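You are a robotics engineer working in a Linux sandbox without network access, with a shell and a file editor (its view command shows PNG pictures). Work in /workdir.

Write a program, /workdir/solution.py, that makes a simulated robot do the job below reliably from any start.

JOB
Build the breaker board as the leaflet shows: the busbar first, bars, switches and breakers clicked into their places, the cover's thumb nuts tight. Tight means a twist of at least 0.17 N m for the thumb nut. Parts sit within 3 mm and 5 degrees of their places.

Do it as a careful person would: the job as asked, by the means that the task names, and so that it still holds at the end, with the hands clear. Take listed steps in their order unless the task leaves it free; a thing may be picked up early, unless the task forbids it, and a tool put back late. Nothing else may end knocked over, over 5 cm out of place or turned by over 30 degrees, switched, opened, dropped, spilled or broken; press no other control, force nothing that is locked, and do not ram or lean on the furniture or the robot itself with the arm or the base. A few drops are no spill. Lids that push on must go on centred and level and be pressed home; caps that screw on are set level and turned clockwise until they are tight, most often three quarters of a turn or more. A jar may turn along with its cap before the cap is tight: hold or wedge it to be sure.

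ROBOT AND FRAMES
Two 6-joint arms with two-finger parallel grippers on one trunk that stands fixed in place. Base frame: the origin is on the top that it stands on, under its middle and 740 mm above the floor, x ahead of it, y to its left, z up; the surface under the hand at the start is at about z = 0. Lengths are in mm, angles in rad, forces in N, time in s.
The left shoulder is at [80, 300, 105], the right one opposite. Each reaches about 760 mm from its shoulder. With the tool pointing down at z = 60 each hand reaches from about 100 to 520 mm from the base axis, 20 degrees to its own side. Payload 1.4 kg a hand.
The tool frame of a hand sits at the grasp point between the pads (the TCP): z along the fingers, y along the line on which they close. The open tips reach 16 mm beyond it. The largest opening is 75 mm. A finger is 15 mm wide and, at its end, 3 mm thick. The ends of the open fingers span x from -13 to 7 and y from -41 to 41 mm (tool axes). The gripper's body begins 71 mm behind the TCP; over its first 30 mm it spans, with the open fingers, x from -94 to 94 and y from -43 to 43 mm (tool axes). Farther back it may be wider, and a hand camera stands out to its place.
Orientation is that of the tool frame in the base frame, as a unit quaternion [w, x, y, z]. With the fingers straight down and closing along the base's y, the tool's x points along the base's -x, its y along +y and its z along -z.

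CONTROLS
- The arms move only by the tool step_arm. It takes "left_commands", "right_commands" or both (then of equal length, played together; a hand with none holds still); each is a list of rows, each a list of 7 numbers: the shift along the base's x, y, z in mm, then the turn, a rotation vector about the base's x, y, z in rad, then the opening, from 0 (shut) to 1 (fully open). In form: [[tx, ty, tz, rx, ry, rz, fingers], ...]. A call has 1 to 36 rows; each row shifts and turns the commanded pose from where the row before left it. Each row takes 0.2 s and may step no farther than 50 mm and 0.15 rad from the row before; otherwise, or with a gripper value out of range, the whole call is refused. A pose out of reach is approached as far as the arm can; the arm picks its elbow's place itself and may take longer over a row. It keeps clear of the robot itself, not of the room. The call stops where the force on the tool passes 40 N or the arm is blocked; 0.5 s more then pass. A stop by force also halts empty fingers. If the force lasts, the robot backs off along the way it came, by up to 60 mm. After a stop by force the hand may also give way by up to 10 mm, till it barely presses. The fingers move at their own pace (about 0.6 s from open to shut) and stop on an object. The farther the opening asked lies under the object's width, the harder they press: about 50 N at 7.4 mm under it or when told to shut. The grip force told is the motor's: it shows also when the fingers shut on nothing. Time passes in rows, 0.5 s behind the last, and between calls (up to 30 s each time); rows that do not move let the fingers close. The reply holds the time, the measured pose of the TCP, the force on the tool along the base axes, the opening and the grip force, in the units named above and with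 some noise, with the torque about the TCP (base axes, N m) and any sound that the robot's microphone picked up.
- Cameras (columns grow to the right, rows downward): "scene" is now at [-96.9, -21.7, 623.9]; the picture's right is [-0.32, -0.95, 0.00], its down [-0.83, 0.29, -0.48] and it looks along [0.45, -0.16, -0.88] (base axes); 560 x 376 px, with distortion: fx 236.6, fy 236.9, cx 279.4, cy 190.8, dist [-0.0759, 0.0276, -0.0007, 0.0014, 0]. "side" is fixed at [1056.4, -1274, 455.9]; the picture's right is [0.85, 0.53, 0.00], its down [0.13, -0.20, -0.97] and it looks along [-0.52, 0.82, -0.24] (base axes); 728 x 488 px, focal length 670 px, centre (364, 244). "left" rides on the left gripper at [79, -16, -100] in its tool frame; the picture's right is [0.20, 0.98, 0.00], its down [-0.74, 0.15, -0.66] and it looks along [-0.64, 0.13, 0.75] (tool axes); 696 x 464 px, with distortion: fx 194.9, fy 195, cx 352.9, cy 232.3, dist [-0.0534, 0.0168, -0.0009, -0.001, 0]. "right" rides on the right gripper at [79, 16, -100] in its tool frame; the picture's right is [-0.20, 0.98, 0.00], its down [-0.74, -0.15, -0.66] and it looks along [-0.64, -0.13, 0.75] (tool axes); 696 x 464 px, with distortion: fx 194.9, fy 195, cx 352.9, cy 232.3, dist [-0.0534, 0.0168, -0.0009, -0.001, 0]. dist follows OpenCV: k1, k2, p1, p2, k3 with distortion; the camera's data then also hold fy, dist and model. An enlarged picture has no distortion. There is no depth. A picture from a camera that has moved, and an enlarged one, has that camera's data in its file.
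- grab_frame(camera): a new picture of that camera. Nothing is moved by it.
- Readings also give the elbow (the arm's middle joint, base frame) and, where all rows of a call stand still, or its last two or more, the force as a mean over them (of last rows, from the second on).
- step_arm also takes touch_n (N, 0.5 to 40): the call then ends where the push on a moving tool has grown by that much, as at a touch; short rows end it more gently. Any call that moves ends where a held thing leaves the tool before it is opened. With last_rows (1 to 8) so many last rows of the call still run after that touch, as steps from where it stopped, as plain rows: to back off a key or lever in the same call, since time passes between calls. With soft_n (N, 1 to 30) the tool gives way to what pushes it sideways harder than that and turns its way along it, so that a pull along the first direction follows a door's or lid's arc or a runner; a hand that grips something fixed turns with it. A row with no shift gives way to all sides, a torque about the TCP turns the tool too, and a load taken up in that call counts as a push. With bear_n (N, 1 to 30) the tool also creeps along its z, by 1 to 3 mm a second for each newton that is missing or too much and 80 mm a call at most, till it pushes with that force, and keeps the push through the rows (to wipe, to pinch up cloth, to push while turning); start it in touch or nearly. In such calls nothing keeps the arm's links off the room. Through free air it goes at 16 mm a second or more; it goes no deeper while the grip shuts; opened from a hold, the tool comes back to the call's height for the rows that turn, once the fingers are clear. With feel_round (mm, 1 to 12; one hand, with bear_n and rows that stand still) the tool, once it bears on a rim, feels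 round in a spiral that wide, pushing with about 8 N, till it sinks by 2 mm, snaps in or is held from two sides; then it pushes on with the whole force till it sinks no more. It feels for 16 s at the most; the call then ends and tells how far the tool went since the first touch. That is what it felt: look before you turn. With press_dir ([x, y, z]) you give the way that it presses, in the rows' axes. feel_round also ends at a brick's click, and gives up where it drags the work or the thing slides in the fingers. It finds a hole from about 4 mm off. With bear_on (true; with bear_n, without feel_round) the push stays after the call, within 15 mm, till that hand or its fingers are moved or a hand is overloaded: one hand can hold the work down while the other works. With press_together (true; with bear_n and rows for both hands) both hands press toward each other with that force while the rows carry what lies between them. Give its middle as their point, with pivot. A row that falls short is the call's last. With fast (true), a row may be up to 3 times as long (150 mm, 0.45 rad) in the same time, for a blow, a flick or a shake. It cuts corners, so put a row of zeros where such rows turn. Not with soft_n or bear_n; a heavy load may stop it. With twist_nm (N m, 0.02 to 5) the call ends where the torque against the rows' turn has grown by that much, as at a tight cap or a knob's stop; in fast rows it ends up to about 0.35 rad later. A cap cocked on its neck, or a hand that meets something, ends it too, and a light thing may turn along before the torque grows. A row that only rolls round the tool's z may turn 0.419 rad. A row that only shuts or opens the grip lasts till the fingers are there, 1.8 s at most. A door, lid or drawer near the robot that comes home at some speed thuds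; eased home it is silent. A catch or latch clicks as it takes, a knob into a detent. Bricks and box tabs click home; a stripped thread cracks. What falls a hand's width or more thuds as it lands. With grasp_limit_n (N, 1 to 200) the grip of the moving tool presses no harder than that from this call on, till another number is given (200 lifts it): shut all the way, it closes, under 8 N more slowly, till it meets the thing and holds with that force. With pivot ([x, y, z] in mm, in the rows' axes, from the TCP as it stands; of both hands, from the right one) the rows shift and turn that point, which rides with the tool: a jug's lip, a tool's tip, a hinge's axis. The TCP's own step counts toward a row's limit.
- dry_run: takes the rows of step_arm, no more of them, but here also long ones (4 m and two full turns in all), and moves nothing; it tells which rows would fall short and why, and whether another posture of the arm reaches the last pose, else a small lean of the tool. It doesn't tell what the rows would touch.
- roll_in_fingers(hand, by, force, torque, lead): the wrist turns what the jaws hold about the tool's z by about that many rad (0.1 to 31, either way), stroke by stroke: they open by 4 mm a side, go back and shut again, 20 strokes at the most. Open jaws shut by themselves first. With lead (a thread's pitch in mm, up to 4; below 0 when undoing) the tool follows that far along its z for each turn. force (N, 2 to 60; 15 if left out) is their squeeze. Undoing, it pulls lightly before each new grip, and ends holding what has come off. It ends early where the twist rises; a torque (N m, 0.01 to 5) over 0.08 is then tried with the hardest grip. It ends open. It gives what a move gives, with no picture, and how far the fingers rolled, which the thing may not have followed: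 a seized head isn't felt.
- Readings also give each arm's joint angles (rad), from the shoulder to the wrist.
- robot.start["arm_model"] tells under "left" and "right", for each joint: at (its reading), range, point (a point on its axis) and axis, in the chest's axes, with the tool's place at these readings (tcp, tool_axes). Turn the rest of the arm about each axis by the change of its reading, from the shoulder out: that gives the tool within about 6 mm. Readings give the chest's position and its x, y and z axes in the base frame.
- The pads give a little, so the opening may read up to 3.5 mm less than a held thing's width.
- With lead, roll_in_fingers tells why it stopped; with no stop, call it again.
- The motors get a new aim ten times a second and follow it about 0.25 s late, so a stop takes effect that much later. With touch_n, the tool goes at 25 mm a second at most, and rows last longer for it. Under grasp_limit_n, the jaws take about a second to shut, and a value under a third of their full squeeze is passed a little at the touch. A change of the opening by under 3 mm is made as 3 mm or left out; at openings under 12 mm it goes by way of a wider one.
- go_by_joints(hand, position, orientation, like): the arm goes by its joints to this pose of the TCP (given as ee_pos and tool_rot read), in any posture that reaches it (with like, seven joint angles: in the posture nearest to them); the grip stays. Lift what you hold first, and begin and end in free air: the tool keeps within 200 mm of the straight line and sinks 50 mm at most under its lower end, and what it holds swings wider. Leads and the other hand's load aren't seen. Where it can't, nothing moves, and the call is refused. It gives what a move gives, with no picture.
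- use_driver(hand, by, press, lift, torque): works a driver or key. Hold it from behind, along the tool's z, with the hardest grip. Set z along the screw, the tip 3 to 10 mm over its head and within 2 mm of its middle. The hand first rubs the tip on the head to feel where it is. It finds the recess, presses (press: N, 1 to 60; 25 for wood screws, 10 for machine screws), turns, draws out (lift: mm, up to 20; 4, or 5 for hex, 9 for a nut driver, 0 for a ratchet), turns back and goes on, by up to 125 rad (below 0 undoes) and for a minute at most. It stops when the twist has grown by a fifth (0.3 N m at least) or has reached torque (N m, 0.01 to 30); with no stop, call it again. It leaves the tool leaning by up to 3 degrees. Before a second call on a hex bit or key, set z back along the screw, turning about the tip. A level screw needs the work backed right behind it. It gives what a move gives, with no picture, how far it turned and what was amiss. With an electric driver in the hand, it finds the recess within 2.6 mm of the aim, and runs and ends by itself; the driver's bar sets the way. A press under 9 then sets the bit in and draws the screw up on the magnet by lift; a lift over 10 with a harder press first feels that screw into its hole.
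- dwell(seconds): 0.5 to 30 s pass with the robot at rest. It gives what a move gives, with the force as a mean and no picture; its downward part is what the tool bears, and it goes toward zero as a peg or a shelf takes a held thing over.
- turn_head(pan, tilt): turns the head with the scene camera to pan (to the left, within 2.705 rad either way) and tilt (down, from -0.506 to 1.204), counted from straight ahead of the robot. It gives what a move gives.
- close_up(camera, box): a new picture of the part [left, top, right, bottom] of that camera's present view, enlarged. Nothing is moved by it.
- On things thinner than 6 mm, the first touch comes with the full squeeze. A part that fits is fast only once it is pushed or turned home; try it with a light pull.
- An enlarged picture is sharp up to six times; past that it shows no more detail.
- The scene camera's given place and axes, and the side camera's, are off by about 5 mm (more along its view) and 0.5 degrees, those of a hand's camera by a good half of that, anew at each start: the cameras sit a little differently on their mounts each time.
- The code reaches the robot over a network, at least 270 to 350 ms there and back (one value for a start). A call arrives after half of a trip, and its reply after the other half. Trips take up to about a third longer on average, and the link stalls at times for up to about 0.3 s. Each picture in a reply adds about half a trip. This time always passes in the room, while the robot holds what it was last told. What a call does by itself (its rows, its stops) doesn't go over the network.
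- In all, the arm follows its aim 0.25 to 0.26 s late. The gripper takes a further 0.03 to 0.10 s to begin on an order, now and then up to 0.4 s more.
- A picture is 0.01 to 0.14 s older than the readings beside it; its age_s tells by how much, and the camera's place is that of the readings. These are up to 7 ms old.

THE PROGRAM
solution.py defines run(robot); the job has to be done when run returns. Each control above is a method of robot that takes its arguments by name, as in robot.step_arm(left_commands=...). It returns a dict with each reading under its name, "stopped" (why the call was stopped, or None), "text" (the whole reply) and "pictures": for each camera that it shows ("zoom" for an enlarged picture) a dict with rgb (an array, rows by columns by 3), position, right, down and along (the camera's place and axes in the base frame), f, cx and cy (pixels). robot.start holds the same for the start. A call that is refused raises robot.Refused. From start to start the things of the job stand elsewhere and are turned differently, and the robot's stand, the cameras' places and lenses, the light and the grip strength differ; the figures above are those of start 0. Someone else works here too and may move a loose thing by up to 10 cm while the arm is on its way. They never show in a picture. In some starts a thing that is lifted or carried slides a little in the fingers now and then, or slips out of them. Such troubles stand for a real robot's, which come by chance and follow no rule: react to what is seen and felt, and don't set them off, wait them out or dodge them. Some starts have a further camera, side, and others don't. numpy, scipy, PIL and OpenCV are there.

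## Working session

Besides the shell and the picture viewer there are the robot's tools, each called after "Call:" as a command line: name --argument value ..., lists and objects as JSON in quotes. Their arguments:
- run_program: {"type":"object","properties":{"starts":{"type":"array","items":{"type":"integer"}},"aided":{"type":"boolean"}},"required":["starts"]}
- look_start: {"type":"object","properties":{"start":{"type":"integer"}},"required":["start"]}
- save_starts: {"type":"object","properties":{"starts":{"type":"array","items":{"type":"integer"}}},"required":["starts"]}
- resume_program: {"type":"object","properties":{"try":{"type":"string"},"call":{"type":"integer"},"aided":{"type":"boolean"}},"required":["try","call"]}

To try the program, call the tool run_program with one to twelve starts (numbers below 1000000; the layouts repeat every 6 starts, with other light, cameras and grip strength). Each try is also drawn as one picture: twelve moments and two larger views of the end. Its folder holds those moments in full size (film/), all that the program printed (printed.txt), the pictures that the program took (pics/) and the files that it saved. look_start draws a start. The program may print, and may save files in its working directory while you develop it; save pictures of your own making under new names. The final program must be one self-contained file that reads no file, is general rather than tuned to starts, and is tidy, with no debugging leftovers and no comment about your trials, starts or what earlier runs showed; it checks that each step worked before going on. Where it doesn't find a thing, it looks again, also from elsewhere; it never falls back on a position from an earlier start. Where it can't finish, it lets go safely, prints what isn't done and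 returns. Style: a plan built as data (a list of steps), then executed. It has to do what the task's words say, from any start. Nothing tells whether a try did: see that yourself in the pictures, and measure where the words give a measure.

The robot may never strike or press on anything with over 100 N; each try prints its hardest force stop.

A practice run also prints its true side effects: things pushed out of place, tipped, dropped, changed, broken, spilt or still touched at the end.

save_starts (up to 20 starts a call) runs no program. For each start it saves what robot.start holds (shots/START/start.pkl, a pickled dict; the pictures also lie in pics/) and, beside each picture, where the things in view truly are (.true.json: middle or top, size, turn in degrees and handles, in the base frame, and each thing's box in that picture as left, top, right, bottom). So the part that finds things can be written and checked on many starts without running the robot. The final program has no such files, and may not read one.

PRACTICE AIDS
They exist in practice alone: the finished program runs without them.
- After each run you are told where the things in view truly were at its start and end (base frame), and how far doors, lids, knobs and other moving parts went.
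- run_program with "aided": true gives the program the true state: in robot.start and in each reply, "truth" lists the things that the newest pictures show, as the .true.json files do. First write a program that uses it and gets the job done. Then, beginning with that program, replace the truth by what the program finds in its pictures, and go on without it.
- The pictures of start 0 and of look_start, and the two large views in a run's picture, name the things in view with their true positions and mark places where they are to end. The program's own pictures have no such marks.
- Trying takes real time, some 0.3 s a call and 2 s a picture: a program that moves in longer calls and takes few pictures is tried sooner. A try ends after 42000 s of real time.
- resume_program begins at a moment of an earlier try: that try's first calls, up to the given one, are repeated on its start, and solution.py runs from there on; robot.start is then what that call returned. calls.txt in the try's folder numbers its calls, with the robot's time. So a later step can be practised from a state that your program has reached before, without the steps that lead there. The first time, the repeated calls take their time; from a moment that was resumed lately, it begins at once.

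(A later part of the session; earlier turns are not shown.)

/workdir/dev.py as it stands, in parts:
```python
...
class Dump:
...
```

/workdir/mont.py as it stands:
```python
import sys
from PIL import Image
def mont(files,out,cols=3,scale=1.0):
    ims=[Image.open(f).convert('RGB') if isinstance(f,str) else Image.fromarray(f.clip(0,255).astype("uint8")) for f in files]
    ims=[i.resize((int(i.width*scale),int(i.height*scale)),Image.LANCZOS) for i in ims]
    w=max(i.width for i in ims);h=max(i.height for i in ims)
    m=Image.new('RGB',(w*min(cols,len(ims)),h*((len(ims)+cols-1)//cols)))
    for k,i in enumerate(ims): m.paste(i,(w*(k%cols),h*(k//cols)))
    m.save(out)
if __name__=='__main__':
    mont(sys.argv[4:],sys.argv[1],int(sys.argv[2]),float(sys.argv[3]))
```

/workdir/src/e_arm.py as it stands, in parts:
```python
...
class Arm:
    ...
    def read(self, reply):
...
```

Call:
run_program --starts '[24,25]' --aided true

```text
start 24: the program ran to its end; ended at 1338 s after 805 calls; force stops 0; side effects: sb nut1 is still touched; picture: runs/027_start24/film.png
truly, at the start (base frame, mm): comb busbar middle [437.0, -408.0, 10.0], turned -21.0 degrees; breaker board cover middle [661.0, -305.0, 41.0], turned -43.0 degrees; blue neutral bar middle [491.0, -336.0, 10.0], turned -57.0 degrees; green earth bar middle [594.0, -419.0, 10.0], turned -34.0 degrees; black main switch middle [326.0, 147.0, 37.0], turned -11.0 degrees; orange safety switch middle [213.0, -238.0, 37.0], turned -66.0 degrees; red breaker middle [219.0, -54.0, 37.0], turned -54.0 degrees; yellow breaker middle [360.0, 1.0, 37.0], turned -58.0 degrees; yellow breaker middle [123.0, 44.0, 37.0], turned -71.0 degrees; blue breaker middle [126.0, -107.0, 37.0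], turned -72.0 degrees; blue breaker middle [220.0, 194.0, 37.0], turned -43.0 degrees; green breaker middle [335.0, 50.0, 37.0], turned -49.0 degrees; thumb nut middle [300.0, -280.0, 9.0], turned -62.0 degrees; thumb nut middle [367.0, -284.0, 9.0], turned -48.0 degrees; torch middle [297.0, 410.0, 22.0], turned -25.0 degrees; leaflet middle [639.0, 34.0, 133.0], turned -44.0 degrees
truly, at the end (base frame, mm): comb busbar middle [437.0, -408.0, 10.0], turned -21.0 degrees; breaker board cover middle [661.0, -305.0, 41.0], turned -43.0 degrees; blue neutral bar middle [491.0, -336.0, 10.0], turned -57.0 degrees; green earth bar middle [594.0, -419.0, 10.0], turned -34.0 degrees; black main switch middle [326.0, 147.0, 37.0], turned -11.0 degrees; orange safety switch middle [213.0, -238.0, 37.0], turned -66.0 degrees; red breaker middle [219.0, -54.0, 37.0], turned -54.0 degrees; yellow breaker middle [360.0, 1.0, 37.0], turned -58.0 degrees; yellow breaker middle [123.0, 44.0, 37.0], turned -71.0 degrees; blue breaker middle [126.0, -107.0, 37.0], turned -72.0 degrees; blue breaker middle [220.0, 194.0, 37.0], turned -43.0 degrees; green breaker middle [335.0, 50.0, 37.0], turned -49.0 degrees; thumb nut middle [294.0, -127.0, 86.0], turned -121.0 degrees; thumb nut middle [282.0, -295.0, 10.0], turned -130.0 degrees; torch middle [297.0, 410.0, 22.0], turned -25.0 degrees; leaflet middle [639.0, 34.0, 133.0], turned -44.0 degrees
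[463] TROUBLE the nut does not get tight
[803] TROUBLE the thumb nut does not go in
[805] TROUBLE the arm was stopped on its way
calls 805 pics 128 sim 1337s real 1269s cpu 66s built 0

start 25: the program ran to its end; ended at 687 s after 437 calls; force stops 2, the hardest at 42 N; side effects: sb nut1 is still touched; picture: runs/027_start25/film.png
truly, at the start (base frame, mm): comb busbar middle [339.0, -476.0, 10.0], turned -59.0 degrees; breaker board cover middle [636.0, -340.0, 41.0], turned -42.0 degrees; blue neutral bar middle [468.0, -399.0, 10.0], turned -45.0 degrees; green earth bar middle [534.0, -513.0, 10.0], turned -39.0 degrees; black main switch middle [251.0, 72.0, 37.0], turned -30.0 degrees; orange safety switch middle [128.0, -158.0, 37.0], turned -37.0 degrees; red breaker middle [36.0, -86.0, 37.0], turned -53.0 degrees; yellow breaker middle [200.0, -57.0, 37.0], turned -27.0 degrees; yellow breaker middle [59.0, 113.0, 37.0], turned -73.0 degrees; blue breaker middle [240.0, -100.0, 37.0], turned -28.0 degrees; blue breaker middle [111.0, -2.0, 37.0], turned -29.0 degrees; green breaker middle [184.0, 124.0, 37.0], turned -67.0 degrees; thumb nut middle [266.0, -270.0, 9.0], turned -37.0 degrees; thumb nut middle [320.0, -323.0, 9.0], turned -39.0 degrees; torch middle [262.0, 375.0, 22.0], turned -25.0 degrees; leaflet middle [648.0, -26.0, 133.0], turned -46.0 degrees
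truly, at the end (base frame, mm): comb busbar middle [339.0, -476.0, 10.0], turned -59.0 degrees; breaker board cover middle [636.0, -340.0, 41.0], turned -42.0 degrees; blue neutral bar middle [468.0, -399.0, 10.0], turned -45.0 degrees; green earth bar middle [534.0, -513.0, 10.0], turned -39.0 degrees; black main switch middle [251.0, 72.0, 37.0], turned -30.0 degrees; orange safety switch middle [128.0, -158.0, 37.0], turned -37.0 degrees; red breaker middle [36.0, -86.0, 37.0], turned -53.0 degrees; yellow breaker middle [200.0, -57.0, 37.0], turned -27.0 degrees; yellow breaker middle [59.0, 113.0, 37.0], turned -73.0 degrees; blue breaker middle [240.0, -100.0, 37.0], turned -28.0 degrees; blue breaker middle [111.0, -2.0, 37.0], turned -29.0 degrees; green breaker middle [184.0, 124.0, 37.0], turned -67.0 degrees; thumb nut middle [259.0, -163.0, 87.0], turned -52.0 degrees; thumb nut middle [244.0, -283.0, 15.0], turned -89.0 degrees; torch middle [262.0, 375.0, 22.0], turned -25.0 degrees; leaflet middle [648.0, -26.0, 133.0], turned -46.0 degrees
[88] TROUBLE the hand is caught at the nut
[435] TROUBLE the thumb nut does not go in
[437] TROUBLE the arm was stopped on its way
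calls 437 pics 118 sim 687s real 772s cpu 58s built 0
```

```bash
cd /workdir; ls -l --time-style=full-iso runs/027*/printed.txt runs/027*/solution.py; grep -v -E "truth|match|find" runs/027_start24/log.txt | cut -c1-150| tail -120
```

```text
-rw-r--r-- 1 agent agent   185 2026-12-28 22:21:12.503612687 +0000 runs/027_start24/printed.txt
-rw-r--r-- 1 agent agent 90406 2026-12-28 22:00:02.089861040 +0000 runs/027_start24/solution.py
-rw-r--r-- 1 agent agent   185 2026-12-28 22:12:55.419588924 +0000 runs/027_start25/printed.txt
-rw-r--r-- 1 agent agent 90406 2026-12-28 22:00:02.637850316 +0000 runs/027_start25/solution.py
[305]   turned 36.2 [0.4 2.5 2.5] [-19.   0. -27.] [ 0.8 -1.4 21.9]
[310]   grip 23.8 [-0.1 -1.8 21.3]
[311]    ! step_arm stopped in row 4 (right hand): the torque grew by the amount asked; the commanded pose is now the measured one ['stopped in row 4 
[311]   turned 36.5 [0.3 2.9 2.8] [ -6.  -8. -27.] [ 1.  -1.3 21.3]
[316]   grip 23.8 [-0.1 -2.3 22.1]
[317]    ! step_arm stopped in row 4 (right hand): the torque grew by the amount asked; the commanded pose is now the measured one ['stopped in row 4 
[317]   turned 36.8 [1.3 3.6 1.6] [-15.   8. -28.] [ 1.3 -1.9 22. ]
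[322]   grip 23.8 [-0.8 -1.5 22.2]
[323]    ! step_arm stopped in row 4 (right hand): the torque grew by the amount asked; the commanded pose is now the measured one ['stopped in row 4 
[323]   turned 37.1 [-1.7  1.7  2.1] [ 18. -29. -28.] [ 0.7 -0.8 22.5]
[328]   grip 23.8 [-1.  -0.6 21.7]
[329]    ! step_arm stopped in row 4 (right hand): the torque grew by the amount asked; the commanded pose is now the measured one ['stopped in row 4 
[329]   turned 37.4 [1.3 3.9 2.1] [-17.   2. -30.] [ 1.1 -1.8 21.7]
[334]   grip 23.8 [-0.1 -0.6 26.2]
[335]    ! step_arm stopped in row 4 (right hand): the torque grew by the amount asked; the commanded pose is now the measured one ['stopped in row 4 
[335]   turned 37.7 [-0.9  1.6  1.3] [  9. -27. -28.] [ 0.9 -1.2 26.1]
[340]   grip 23.8 [-0.5  0.1 20.7]
[341]    ! step_arm stopped in row 4 (right hand): the torque grew by the amount asked; the commanded pose is now the measured one ['stopped in row 4 
[341]   turned 38.0 [0.4 3.4 1.4] [-19.   8. -28.] [ 0.8 -0.7 20.8]
[346]   grip 23.8 [ 0.2 -0.5 26.6]
[347]    ! step_arm stopped in row 4 (right hand): the torque grew by the amount asked; the commanded pose is now the measured one ['stopped in row 4 
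[347]   turned 38.3 [0.1 1.2 1.6] [ 10. -17. -17.] [ 0.8 -1.  26.4]
[352]   grip 23.8 [ 0.1 -0.2 22. ]
[353]    ! step_arm stopped in row 4 (right hand): the torque grew by the amount asked; the commanded pose is now the measured one ['stopped in row 4 
[353]   turned 38.6 [0.6 1.1 1.7] [ 21. -27. -23.] [ 1.  -1.1 21.8]
[358]   grip 23.8 [-0.1 -0.3 26.7]
[359]    ! step_arm stopped in row 4 (right hand): the torque grew by the amount asked; the commanded pose is now the measured one ['stopped in row 4 
[359]   turned 38.9 [0.4 0.9 1.9] [ 12. -19. -25.] [ 0.9 -0.9 26.3]
[364]   grip 23.8 [-0.5  0.3 21.4]
[365]    ! step_arm stopped in row 4 (right hand): the torque grew by the amount asked; the commanded pose is now the measured one ['stopped in row 4 
[365]   turned 39.2 [0.7 2.3 1.9] [  2. -13. -29.] [ 1.  -1.  21.3]
[370]   grip 23.8 [-0.7 -0.6 22.5]
[371]    ! step_arm stopped in row 4 (right hand): the torque grew by the amount asked; the commanded pose is now the measured one ['stopped in row 4 
[371]   turned 39.5 [1.6 3.3 2.4] [-18.   6. -28.] [ 0.9 -1.3 22.5]
[376]   grip 23.8 [ 0.8 -1.2 20.8]
[377]    ! step_arm stopped in row 3 (right hand): the torque grew by the amount asked; the commanded pose is now the measured one ['stopped in row 3 
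[377]   turned 39.8 [-0.6  0.8  0.4] [ 11.  -8. -30.] [ 0.7 -1.1 20.8]
[382]   grip 23.8 [-1.  -0.6 21.7]
[383]    ! step_arm stopped in row 4 (right hand): the torque grew by the amount asked; the commanded pose is now the measured one ['stopped in row 4 
[383]   turned 40.1 [-0.8  1.4  1.5] [ 16. -31. -30.] [ 0.2  0.  21.8]
[388]   grip 23.8 [ 1.  -1.4 22.2]
[389]    ! step_arm stopped in row 4 (right hand): the torque grew by the amount asked; the commanded pose is now the measured one ['stopped in row 4 
[389]   turned 40.4 [-0.5  3.1  1.8] [  9. -11. -25.] [ 1.4 -1.5 22.3]
[394]   grip 23.8 [-0.7 -0.9 21.5]
[395]    ! step_arm stopped in row 4 (right hand): the torque grew by the amount asked; the commanded pose is now the measured one ['stopped in row 4 
[395]   turned 40.7 [-0.4  2.1  2.4] [ 20. -25. -32.] [ 0.5 -0.6 21.4]
[400]   grip 23.8 [-0.3 -2.  21.8]
[401]    ! step_arm stopped in row 3 (right hand): the torque grew by the amount asked; the commanded pose is now the measured one ['stopped in row 3 
[401]   turned 41.0 [0.4 1.9 1.7] [ -3.  -7. -28.] [ 1.1 -1.3 22. ]
[406]   grip 23.8 [ 0.4 -1.4 20.4]
[407]    ! step_arm stopped in row 4 (right hand): the torque grew by the amount asked; the commanded pose is now the measured one ['stopped in row 4 
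[407]   turned 41.3 [0.3 0.5 2.3] [ 10. -22. -23.] [ 1.3 -1.9 20.7]
[412]   grip 23.8 [-1.  -0.9 20.5]
[413]    ! step_arm stopped in row 4 (right hand): the torque grew by the amount asked; the commanded pose is now the measured one ['stopped in row 4 
[413]   turned 41.6 [1.6 2.7 2.3] [-13.   2. -28.] [ 1.  -1.5 20.6]
[418]   grip 23.8 [-0.4  0.2 28.7]
[419]    ! step_arm stopped in row 4 (right hand): the torque grew by the amount asked; the commanded pose is now the measured one ['stopped in row 4 
[419]   turned 41.9 [0.4 1.7 2.3] [  8. -19. -28.] [ 1.  -1.3 28.5]
[424]   grip 23.8 [-0.3  0.2 21.7]
[425]    ! step_arm stopped in row 4 (right hand): the torque grew by the amount asked; the commanded pose is now the measured one ['stopped in row 4 
[425]   turned 42.2 [1.3 3.  2.4] [-13.   1. -29.] [ 1.1 -1.3 21.8]
[430]   grip 23.8 [ 0.3 -2.3 23.3]
[431]    ! step_arm stopped in row 3 (right hand): the torque grew by the amount asked; the commanded pose is now the measured one ['stopped in row 3 
[431]   turned 42.5 [0.8 2.6 2.3] [ -8.  -9. -30.] [ 1.2 -1.6 23.5]
[436]   grip 23.8 [-0.6 -1.7 21.2]
[437]    ! step_arm stopped in row 4 (right hand): the torque grew by the amount asked; the commanded pose is now the measured one ['stopped in row 4 
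[437]   turned 42.8 [-0.1  1.2  1.7] [ 20. -25. -26.] [ 0.8 -1.1 21.2]
[442]   grip 23.8 [-1.4 -1.  22.4]
[443]    ! step_arm stopped in row 4 (right hand): the torque grew by the amount asked; the commanded pose is now the measured one ['stopped in row 4 
[443]   turned 43.1 [0.6 1.7 2. ] [  2.  -7. -25.] [ 0.5 -0.5 22.6]
[448]   grip 23.8 [-0.1 -2.6 22.4]
[449]    ! step_arm stopped in row 3 (right hand): the torque grew by the amount asked; the commanded pose is now the measured one ['stopped in row 3 
[449]   turned 43.4 [1.  3.8 2.4] [-23.  -5. -28.] [ 0.7 -0.9 22.5]
[454]   grip 23.8 [-0.4 -1.6 22.3]
[455]    ! step_arm stopped in row 4 (right hand): the torque grew by the amount asked; the commanded pose is now the measured one ['stopped in row 4 
[455]   turned 43.7 [-0.2  2.4  2.1] [ -9. -16. -28.] [ 1.  -1.6 22.1]
[460]   grip 23.8 [-0.9 -1.4 21.5]
[461]    ! step_arm stopped in row 4 (right hand): the torque grew by the amount asked; the commanded pose is now the measured one ['stopped in row 4 
[461]   turned 44.0 [-0.5  2.6  0.9] [ 18. -28. -17.] [ 0.8 -0.8 21.5]
[463] TROUBLE the nut does not get tight
[465]    travel right [ 218. -606.  122.] height 145 spare 1.0 margins [ 7. 22.]
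[500] STEP 0 thumb nut t=931
[500] MOVE thumb nut [ 372.8 -290.4] right cost 0.0 tip [0. 0. 6.] tilt 4 lean 0 w 24 direct
[500]    travel right [ 370. -294.   67.] height 0 spare 1 margins [22 22]
[507]   at grasp [ 0.6 -0.4 -0.5  0.1  0.  -0.2] [0.1 0.4 1.1]
[511]   in hand [ 1.6 -0.2 -1.2 -0.1 -0.2 -0.1] 23.4
[511]    travel right [ 299. -129.  130.] height 145 spare 1.0 margins [20. 19.]
[527]   lined False [ 0.8  0.1 17.4 -0.3  1.1 -0.4]
[540]   lined False [-0.1  0.8 18.   0.8  1.   0.3]
[543]   dipped [-0.9  1.2 18.7 -1.1  2.4  0. ] [-2.5 -3.2 22.5]
[557]   lined False [-1.8  2.8 18.1  1.3  0.2 -0.1]
[569]   lined False [-2.1  2.7 16.7  0.6  0.9  0.1]
[572]   dipped [-2.7  3.7 19.5 -0.9  1.6 -0. ] [-2.  -3.5 30.6]
[586]   lined False [-2.6  4.2 16.4  1.  -0.  -0.1]
[599]   lined False [-1.5  3.5 17.2  0.5 -1.7  0.2]
[602]   dipped [-2.4  5.1 19.  -1.4 -1.3  0.6] [-3.5 -1.7 37.5]
[616]   lined False [-1.1  3.1 16.   0.8 -0.5 -0. ]
[629]   lined False [-0.9  2.5 18.7  2.1 -0.8 -0.1]
[632]   dipped [-1.   4.1 18.   0.1 -0.2  0.2] [-3.  -0.7 35.4]
[646]   lined False [-0.2  2.4 17.8  1.4 -0.5  0.1]
[658]   lined False [-0.2  3.4 16.8  1.4 -0.4  0. ]
[661]   dipped [-0.6  4.1 17.7 -0.3 -0.   0.3] [-3.2 -1.6 35. ]
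[675]   lined False [-1.3  2.4 17.7  1.9  0.1 -0. ]
[687]   lined False [-1.8  4.7 15.7  1.3  0.8  0. ]
[690]   dipped [-0.9  4.2 17.8 -0.1  1.  -0.2] [-1.3 -3.1 31.9]
[700]   lined True [-0.9  2.6 16.9  0.8 -0.2 -0.1]
[712]   lined False [-1.1  3.4 17.6  1.4 -0.6 -0. ]
[715]   dipped [-1.3  4.1 17.7 -0.1 -0.2 -0.2] [-2.5 -2.  30.7]
[729]   lined False [-2.4  1.6 17.3  1.4 -1.   0. ]
[741]   lined False [-2.3  2.6 18.7  1.7 -1.3  0.1]
[744]   dipped [-2.4  3.  17.6 -0.4 -0.6  0.1] [-1.4 -3.  31.3]
[758]   lined False [-1.6  2.8 16.5  0.7 -1.   0.2]
[770]   lined False [-0.6  0.7 15.6  0.8 -1.6 -0.1]
[773]   dipped [-1.9  2.3 17.4 -0.4 -0.9  0.1] [-2.9 -0.3 31.1]
[787]   lined False [-1.8  2.3 17.6 -0.2  1.2  0.3]
[799]   lined False [-1.9  2.6 17.9  0.1  1.1  0.1]
[802]   dipped [-1.8  2.6 17.8 -1.7  1.6 -0. ] [-1.5 -1.4 30. ]
[803] TROUBLE the thumb nut does not go in
[804]    travel right [ 308. -289.   44.] height 145 spare 1.0 margins [13. 22.]
[805] TROUBLE the arm was stopped on its way
```

```bash
cd /workdir && python3 - <<'E'
exec(open('/workdir/dev.py').read())
D=Dump('027_start24')
for n,name,k,r in D.calls:
    if 95<=n<=125 and name=='step_arm':
        rows=np.array(k['right_commands']); st=D.states[n]['arms'][0]
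        print(n,len(rows),np.round(rows[:,5].sum(),3),round(rows[-1,6]*75,1),'tq',r['right_torque'],'q5',r['right_joint angles'][6],'lag',np.round(st['lag']*1000),(r['stopped'] or '')[:20])
E
grep -E "lined|dipped|turned|tight|in hand" runs/027_start24/log.txt | head -22; echo; grep -v -E "match|find|truth (comb|breaker|blue|green|black|orange|red|yellow|torch|leaflet)" runs/027_start25/log.txt | cut -c1-140| head -64 | tail -52
```

```text
95 34 -3.245 21.2 tq [0.09, -0.16, -0.16] q5 -1.374 lag [0. 0. 0. 0. 0. 0.] stopped in row 4 (ri
96 4 -0.072 21.2 tq [0.02, -0.12, 0.16] q5 -1.37 lag [-7.  1. -1.  0. -4. 58.] 
97 4 -0.006 21.2 tq [0.07, -0.08, 0.15] q5 -1.37 lag [-10.   0.  -0.   1.  -5.  62.] 
98 3 0.0 36.2 tq [-0.01, 0.01, 0.02] q5 -1.358 lag [-7.  1. -6.  1. -5. 20.] 
99 3 0.112 36.2 tq [-0.01, 0.03, -0.03] q5 -1.417 lag [  7. -14.  -2.   1.  15. -15.] 
100 3 0.0 21.2 tq [0.12, 0.03, -0.01] q5 -1.424 lag [  6. -14.  -3.   7.  13. -11.] 
101 34 -3.247 21.2 tq [0.09, -0.22, -0.29] q5 -1.363 lag [0. 0. 0. 0. 0. 0.] stopped in row 4 (ri
102 4 -0.072 21.2 tq [-0.02, -0.03, 0.0] q5 -1.365 lag [-8.  2. -2.  1. -4. 64.] 
103 4 0.001 21.2 tq [-0.03, 0.08, 0.04] q5 -1.365 lag [-10.   0.   0.   0.  -3.  62.] 
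104 3 0.0 36.2 tq [-0.01, 0.03, 0.03] q5 -1.367 lag [-6. -0. -4. -0. -3. 20.] 
105 2 0.103 36.2 tq [-0.01, -0.01, -0.03] q5 -1.415 lag [  8. -13. -12.  18. -13. -16.] 
106 3 0.0 21.2 tq [-0.03, 0.05, -0.06] q5 -1.424 lag [  4. -12. -13.  19. -14. -11.] 
107 34 -3.246 21.2 tq [-0.21, 0.1, -0.32] q5 -1.349 lag [0. 0. 0. 0. 0. 0.] stopped in row 4 (ri
108 4 -0.072 21.2 tq [-0.04, 0.07, 0.07] q5 -1.354 lag [-9.  2. -2.  0. -3. 67.] 
109 4 0.005 21.2 tq [0.03, 0.12, 0.07] q5 -1.356 lag [-10.   0.  -1.   0.  -3.  64.] 
110 3 0.0 36.2 tq [0.01, 0.03, 0.02] q5 -1.356 lag [-8.  1. -3.  0. -3. 20.] 
111 4 0.112 36.2 tq [-0.05, -0.01, -0.03] q5 -1.419 lag [  4. -12.  -5. -10. -13. -14.] 
112 3 0.0 21.2 tq [-0.06, 0.04, -0.07] q5 -1.424 lag [  4. -12.  -6.   3. -15. -11.] 
113 34 -3.247 21.2 tq [0.16, -0.19, -0.15] q5 -1.363 lag [0. 0. 0. 0. 0. 0.] stopped in row 4 (ri
114 4 -0.072 21.2 tq [-0.02, -0.05, 0.17] q5 -1.356 lag [-7.  0. -0.  2. -2. 55.] 
115 4 -0.009 21.2 tq [0.01, -0.05, 0.21] q5 -1.356 lag [-9.  0. -0. -0. -3. 62.] 
116 3 0.0 36.2 tq [-0.02, 0.0, 0.01] q5 -1.339 lag [-5.  0. -0. -0. -3. 20.] 
117 3 0.128 36.2 tq [-0.02, 0.01, -0.03] q5 -1.415 lag [  8. -18.  12.  15. -13. -16.] 
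118 3 0.0 21.2 tq [0.03, -0.04, -0.06] q5 -1.428 lag [  7. -15.  10.  19. -15. -10.] 
119 33 -3.247 21.2 tq [-0.16, 0.04, -0.29] q5 -1.351 lag [0. 0. 0. 0. 0. 0.] stopped in row 3 (ri
120 4 -0.072 21.2 tq [-0.1, 0.04, 0.02] q5 -1.363 lag [-7.  6. -6.  5. -3. 74.] 
121 4 0.009 21.2 tq [-0.14, 0.08, 0.01] q5 -1.365 lag [-9.  1. -2.  1. -4. 64.] 
122 3 0.0 36.2 tq [-0.04, -0.02, 0.0] q5 -1.365 lag [ -8.   1. -12.   2.  -4.  20.] 
123 3 0.106 36.2 tq [0.03, 0.02, -0.02] q5 -1.422 lag [  5. -13.  -8.  19.  13. -12.] 
124 3 0.0 21.2 tq [-0.01, 0.25, -0.09] q5 -1.438 lag [  5. -12.  -9.  19.  11.   4.] 
125 34 -3.249 21.2 tq [0.08, -0.2, -0.21] q5 -1.358 lag [0. 0. 0. 0. 0. 0.] stopped in row 4 (ri
[29]   in hand [ 2.3 -0.2 -0.6 -0.2 -0.7 -0.3] 23.4
[41]   lined True [ 0.1 -0.  15.1  0.8  0.1 -0.3]
[51]   lined True [ 0.1 -0.1 15.5  0.7 -0.2 -0.1]
[54]   dipped [ 1.4 -0.7  3.4 -0.8 -0.5 -0.2] [-4.  -3.7  4.1]
[61]   turned 3.2 [ 0.7 -0.1 -0.1] [ 24. -15.   3.] [ 0.3 -0.9 20.7]
[65]   turned 6.4 [2.  0.6 0. ] [ 16. -19.   5.] [-0.8  0.9 21.6]
[69]   turned 9.6 [2.  1.8 0.1] [ 14. -22.   3.] [-0.6  0.6 22.1]
[73]   turned 12.8 [-0.5 -1.3  0.3] [ 33. -30.   5.] [-0.9  0.5 22.5]
[77]   turned 16.0 [ 1.4  0.2 -0.7] [21. -8.  4.] [-0.8  0.8 22. ]
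[81]   turned 19.2 [ 0.6 -0.8 -0.7] [ 29. -23.   4.] [-1.   0.9 22.3]
[85]   turned 22.4 [ 1.3  0.3 -0.2] [21. -7.  8.] [-1.5  1.7 22.8]
[89]   turned 25.4 [ 0.2  1.3 -0.4] [-7.  7. -8.] [-2.8  1.9 22.6]
[95]   turned 25.7 [0.  2.  1.1] [  9. -16. -16.] [ 1.  -0.4 21.8]
[101]   turned 26.0 [-0.8  1.5  2.1] [  9. -22. -29.] [ 1.2 -1.5 21.8]
[107]   turned 26.3 [0.  2.9 1.7] [-21.  10. -32.] [ 1.6 -1.9 25. ]
[113]   turned 26.6 [1.4 0.4 1.3] [ 16. -19. -15.] [ 0.5 -0.9 22. ]
[119]   turned 26.9 [0.8 3.9 1.3] [-16.   4. -29.] [ 0.2 -0.5 22. ]
[125]   turned 27.2 [0.7 0.2 1.7] [  8. -20. -21.] [ 1.  -1.2 21.7]
[131]   turned 27.5 [0.9 1.7 2.2] [ 14. -20. -23.] [ 1.  -1.3 21.8]
[137]   turned 27.8 [1.  1.9 1.6] [ 10.  -9. -14.] [ 0.9 -1.1 21.9]
[143]   turned 28.1 [0.5 2.3 1.5] [  3. -24. -29.] [ 0.9 -1.4 23. ]
[149]   turned 28.4 [-1.2  0.8  1.4] [ 17. -33. -30.] [-0.   0.2 21.8]

[31]    travel right [ 259. -160.  129.] height 145 spare 1.0 margins [21. 19.]
[32]       truth thumb nut [258.0, -163.0, 115.0] -90.0 {'tilt': 0, 'foot_top_z': [106.0, 124.0]}
[33]       truth thumb nut [259.0, -163.0, 115.0] -90.0 {'tilt': 0, 'foot_top_z': [106.0, 124.0]}
[35]       truth thumb nut [259.0, -161.0, 108.0] -90.0 {'tilt': 1, 'foot_top_z': [98.0, 117.0]}
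[38]       truth thumb nut [258.0, -162.0, 101.0] -90.0 {'tilt': 1, 'foot_top_z': [92.0, 110.0]}
[39]       truth thumb nut [258.0, -162.0, 103.0] -90.0 {'tilt': 1, 'foot_top_z': [93.0, 112.0]}
[40]       truth thumb nut [259.0, -161.0, 99.0] -90.0 {'tilt': 1, 'foot_top_z': [90.0, 109.0]}
[41]       truth thumb nut [258.0, -162.0, 102.0] -89.0 {'tilt': 1, 'foot_top_z': [92.0, 111.0]}
[42]       truth thumb nut [257.0, -162.0, 104.0] -90.0 {'tilt': 1, 'foot_top_z': [94.0, 113.0]}
[43]       truth thumb nut [258.0, -162.0, 99.0] -90.0 {'tilt': 1, 'foot_top_z': [90.0, 108.0]}
[44]       truth thumb nut [258.0, -162.0, 102.0] -90.0 {'tilt': 1, 'foot_top_z': [93.0, 111.0]}
[47]       truth thumb nut [259.0, -162.0, 103.0] -90.0 {'tilt': 1, 'foot_top_z': [93.0, 112.0]}
[48]       truth thumb nut [259.0, -163.0, 100.0] -90.0 {'tilt': 1, 'foot_top_z': [90.0, 109.0]}
[48]   lined False [ 0.7 -0.1 12.7  0.3 -0.2  0.1]
[52]       truth thumb nut [259.0, -161.0, 102.0] -90.0 {'tilt': 1, 'foot_top_z': [92.0, 111.0]}
[53]       truth thumb nut [259.0, -163.0, 103.0] -90.0 {'tilt': 1, 'foot_top_z': [94.0, 113.0]}
[57]       truth thumb nut [259.0, -162.0, 102.0] -90.0 {'tilt': 1, 'foot_top_z': [93.0, 112.0]}
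[58]       truth thumb nut [259.0, -162.0, 101.0] -90.0 {'tilt': 1, 'foot_top_z': [92.0, 110.0]}
[60]       truth thumb nut [258.0, -162.0, 100.0] -90.0 {'tilt': 1, 'foot_top_z': [91.0, 109.0]}
[60]   lined False [-0.   0.5 13.6  0.5  0.3 -0.2]
[61]       truth thumb nut [259.0, -163.0, 90.0] -89.0 {'tilt': 0, 'foot_top_z': [81.0, 99.0]}
[63]       truth thumb nut [259.0, -163.0, 90.0] -90.0 {'tilt': 0, 'foot_top_z': [81.0, 99.0]}
[63]   dipped [ 1.1 -0.6  3.4 -1.6 -0.3 -0. ] [-1.2 -2.3  5.2]
[64]   press 10 [-1.2 -0.6  7.9] [ 0.3 -0.3 -0. ]
[69]   grip 24.0 [ 1.2  0.2 24. ]
[70]       truth thumb nut [259.0, -163.0, 90.0] 87.0 {'tilt': 0, 'foot_top_z': [81.0, 99.0]}
[70]   turned 3.2 [ 2.1  0.7 -0.7] [ -5. -16.   6.] [-0.1 -1.8 23.2]
[71]       truth thumb nut [259.0, -163.0, 90.0] 86.0 {'tilt': 0, 'foot_top_z': [81.0, 99.0]}
[73]   grip 24.0 [ 1.2 -2.6 23.4]
[74]       truth thumb nut [259.0, -163.0, 89.0] -99.0 {'tilt': 0, 'foot_top_z': [80.0, 98.0]}
[74]   turned 6.4 [ 2.3  3.4 -2.3] [-3.  0.  5.] [-2.4  1.3 22.6]
[75]       truth thumb nut [259.0, -163.0, 89.0] -100.0 {'tilt': 0, 'foot_top_z': [80.0, 98.0]}
[77]       truth thumb nut [259.0, -163.0, 89.0] -98.0 {'tilt': 0, 'foot_top_z': [80.0, 98.0]}
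[77]   grip 23.7 [ 0.3 -1.8 23.9]
[78]       truth thumb nut [259.0, -163.0, 89.0] 78.0 {'tilt': 0, 'foot_top_z': [80.0, 98.0]}
[78]   turned 9.6 [ 2.5  2.1 -1.1] [-15.  -3.   6.] [-2.2  0.5 23. ]
[79]       truth thumb nut [259.0, -163.0, 89.0] 77.0 {'tilt': 0, 'foot_top_z': [80.0, 98.0]}
[81]       truth thumb nut [259.0, -163.0, 89.0] 81.0 {'tilt': 0, 'foot_top_z': [80.0, 98.0]}
[81]   grip 23.7 [ 0.3 -2.  24.7]
[82]       truth thumb nut [259.0, -163.0, 88.0] -103.0 {'tilt': 0, 'foot_top_z': [79.0, 97.0]}
[82]   turned 12.8 [2.  2.5 0.3] [ -4. -11.   6.] [-2.4  0.8 23.8]
[85]       truth thumb nut [259.0, -163.0, 88.0] -98.0 {'tilt': 0, 'foot_top_z': [79.0, 97.0]}
[85]   grip 23.7 [ 1.  -2.8 24.5]
[86]       truth thumb nut [259.0, -163.0, 88.0] 77.0 {'tilt': 0, 'foot_top_z': [79.0, 97.0]}
[86]   turned 16.0 [ 2.3  3.2 -1.1] [-16.  -2.   8.] [-3.3  1.6 23.4]
[88]       truth thumb nut [259.0, -163.0, 88.0] 79.0 {'tilt': 0, 'foot_top_z': [79.0, 97.0]}
[88] TROUBLE the hand is caught at the nut
[90]       truth thumb nut [259.0, -163.0, 88.0] 82.0 {'tilt': 0, 'foot_top_z': [79.0, 97.0]}
[90]    travel right [ 220. -590.  124.] height 145 spare 1.0 margins [12. 22.]
[114] STEP 0 thumb nut t=260
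[114] MOVE thumb nut [ 322.2 -321.9] right cost 0.0 tip [0. 0. 6.] tilt 4 lean 0 w 24 direct
[114]    travel right [ 318. -323.   67.] height 0 spare 1 margins [22 22]
```

```bash
cd /workdir && python3 - <<'E'
exec(open('/workdir/dev.py').read())
import collections
c=collections.Counter()
for run in ('017','018','019','020','021','022','025','027_start24','027_start25'):
    try: D=Dump(run)
    except Exception as e: print(run,e); continue
    for n,name,k,r in D.calls:
        if r.get('heard') or 'heard' in r['text']: c[(run,name,str(r.get('heard')))]+=1
print(c)
D=Dump('027_start25')
for n,name,k,r in D.calls:
    if n in (72,76,80,84,88): print(n,r['right_joint angles'],np.round(D.states[n]['arms'][0]['lag']*1000),r['right_torque'],r['right_wrist_force'])
print([r for n,name,k,r in D.calls if name=='grab_frame'][0])
E
```

```text
Counter({('020', 'step_arm', 'snap'): 7, ('021', 'step_arm', 'snap'): 3, ('022', 'step_arm', 'pop'): 3, ('019', 'step_arm', 'snap'): 2, ('022', 'step_arm', 'snap'): 2, ('021', 'step_arm', 'pop'): 1, ('022', 'step_arm', 'snap, snap'): 1})
72 [0.791, -0.126, 0.0, 2.039, 1.213, 1.545, -1.382] [  8. -17.  14.  -4.  13. -19.] [0.03, 0.01, -0.01] [1.2, 0.8, 0.8]
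76 [0.796, -0.138, 0.0, 2.047, 1.21, 1.546, -1.384] [  5.  -5.   6.  -2.  13. -18.] [0.03, 0.01, -0.02] [2.1, 0.1, 0.9]
80 [0.791, -0.14, 0.0, 2.044, 1.211, 1.543, -1.382] [  8.  -3.   9.  -3.  15. -19.] [0.01, -0.05, -0.04] [2.2, 1.3, 1.2]
84 [0.794, -0.148, 0.0, 2.054, 1.201, 1.553, -1.374] [  6.  14. -10.  12.  10. -20.] [0.03, -0.04, 0.01] [1.2, 1.3, 2.1]
88 [0.798, -0.175, 0.0, 2.08, 1.176, 1.56, -1.372] [  4.  28. -23.  19.  -5. -20.] [0.01, -0.02, -0.01] [1.5, 0.8, 0.4]
{'stopped': None, 'text': 'taken', 'taken': '', 'truth': [{'name': 'comb busbar', 'centre': [339.0, -476.0, 10.0], 'size': [176.0, 7.0, 20.0], 'yaw': -59.0, 'tilt': 0, 'foot_top_z': [0.0, 20.0]}, {'name': 'breaker board cover', 'centre': [636.0, -340.0, 41.0], 'size': [240.0, 170.0, 82.0], 'yaw': -42.0, 'tilt': 0, 'foot_top_z': [0.0, 82.0]}, {'name': 'blue neutral bar', 'centre': [468.0, -399.0, 10.0], 'size': [76.0, 12.0, 19.0], 'yaw': -45.0, 'tilt': 0, 'foot_top_z': [0.0, 19.0]}, {'name': 'green earth bar', 'centre': [534.0, -513.0, 10.0], 'size': [76.0, 12.0, 19.0], 'yaw': -39.0, 'tilt': 0, 'foot_top_z': [0.0, 19.0]}, {'name': 'black main switch', 'centre': [251.0, 72.0, 37.0], 'size': [35.0, 84.0, 75.0], 'yaw': -30.0, 'tilt': 0, 'foot_top_z': [0.0, 75.0]}, {'name': 'orange safety switch', 'centre': [128.0, -158.0, 37.0], 'size': [35.0, 84.0, 75.0], 'yaw': -37.0, 'tilt': 0, 'foot_top_z': [0.0, 75.0]}, {'name': 'red breaker', 'centre': [36.0, -86.0, 37.0], 'size': [17.0, 84.0, 75.0], 'yaw': -53.0, 'tilt': 0, 'foot_top_z': [0.0, 75.0]}, {'name': 'yellow breaker', 'centre': [200.0, -57.0, 37.0], 'size': [17.0, 84.0, 75.0], 'yaw': -27.0, 'tilt': 0, 'foot_top_z': [0.0, 75.0]}, {'name': 'yellow breaker', 'centre': [59.0, 113.0, 37.0], 'size': [17.0, 84.0, 75.0], 'yaw': -73.0, 'tilt': 0, 'foot_top_z':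 [0.0, 75.0]}, {'name': 'blue breaker', 'centre': [240.0, -100.0, 37.0], 'size': [17.0, 84.0, 75.0], 'yaw': -28.0, 'tilt': 0, 'foot_top_z': [0.0, 75.0]}, {'name': 'blue breaker', 'centre': [111.0, -2.0, 37.0], 'size': [17.0, 84.0, 75.0], 'yaw': -29.0, 'tilt': 0, 'foot_top_z': [0.0, 75.0]}, {'name': 'green breaker', 'centre': [184.0, 124.0, 37.0], 'size': [17.0, 84.0, 75.0], 'yaw': -67.0, 'tilt': 0, 'foot_top_z': [0.0, 75.0]}, {'name': 'thumb nut', 'centre': [266.0, -270.0, 9.0], 'size': [25.0, 25.0, 18.0], 'yaw': -37.0, 'tilt': 0, 'foot_top_z': [0.0, 18.0]}, {'name': 'thumb nut', 'centre': [320.0, -323.0, 9.0], 'size': [25.0, 25.0, 18.0], 'yaw': -39.0, 'tilt': 0, 'foot_top_z': [0.0, 18.0]}, {'name': 'torch', 'centre': [262.0, 375.0, 22.0], 'size': [167.0, 44.0, 44.0], 'yaw': -25.0, 'tilt': 0, 'foot_top_z': [0.0, 44.0], 'handles': [[240.0, 384.0, 18.0]]}, {'name': 'leaflet', 'centre': [648.0, -26.0, 133.0], 'size': [420.0, 193.0, 265.0], 'yaw': -46.0, 'tilt': 0, 'foot_top_z': [0.0, 265.0]}]}
```

```bash
cd /workdir && ls && wc -l src/*.py
```

```text
__pycache__
board.pkl
board2.pkl
board3.pkl
cal.pkl
dev.py
dump.py
exp
found12.pkl
found13.pkl
found14.pkl
found15.pkl
found16.pkl
found17.pkl
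kin_test.py
mk
models_dev.py
mont.py
o1.txt
o2.txt
orbit.pkl
pics
runs
shots
show.py
solution.py
src
src_bak1
src_old
start0
sub.py
t.py
t2.py
t3.py
test_find.py
test_plan.py
  129 src/a_geom.py
  144 src/b_shape.py
  110 src/c_models.py
   85 src/cc_kinds.py
  248 src/d_view.py
   91 src/dd_find.py
  265 src/e_arm.py
  190 src/f_world.py
  202 src/g_plan.py
  243 src/h_hand.py
  113 src/i_job.py
 1820 total
```

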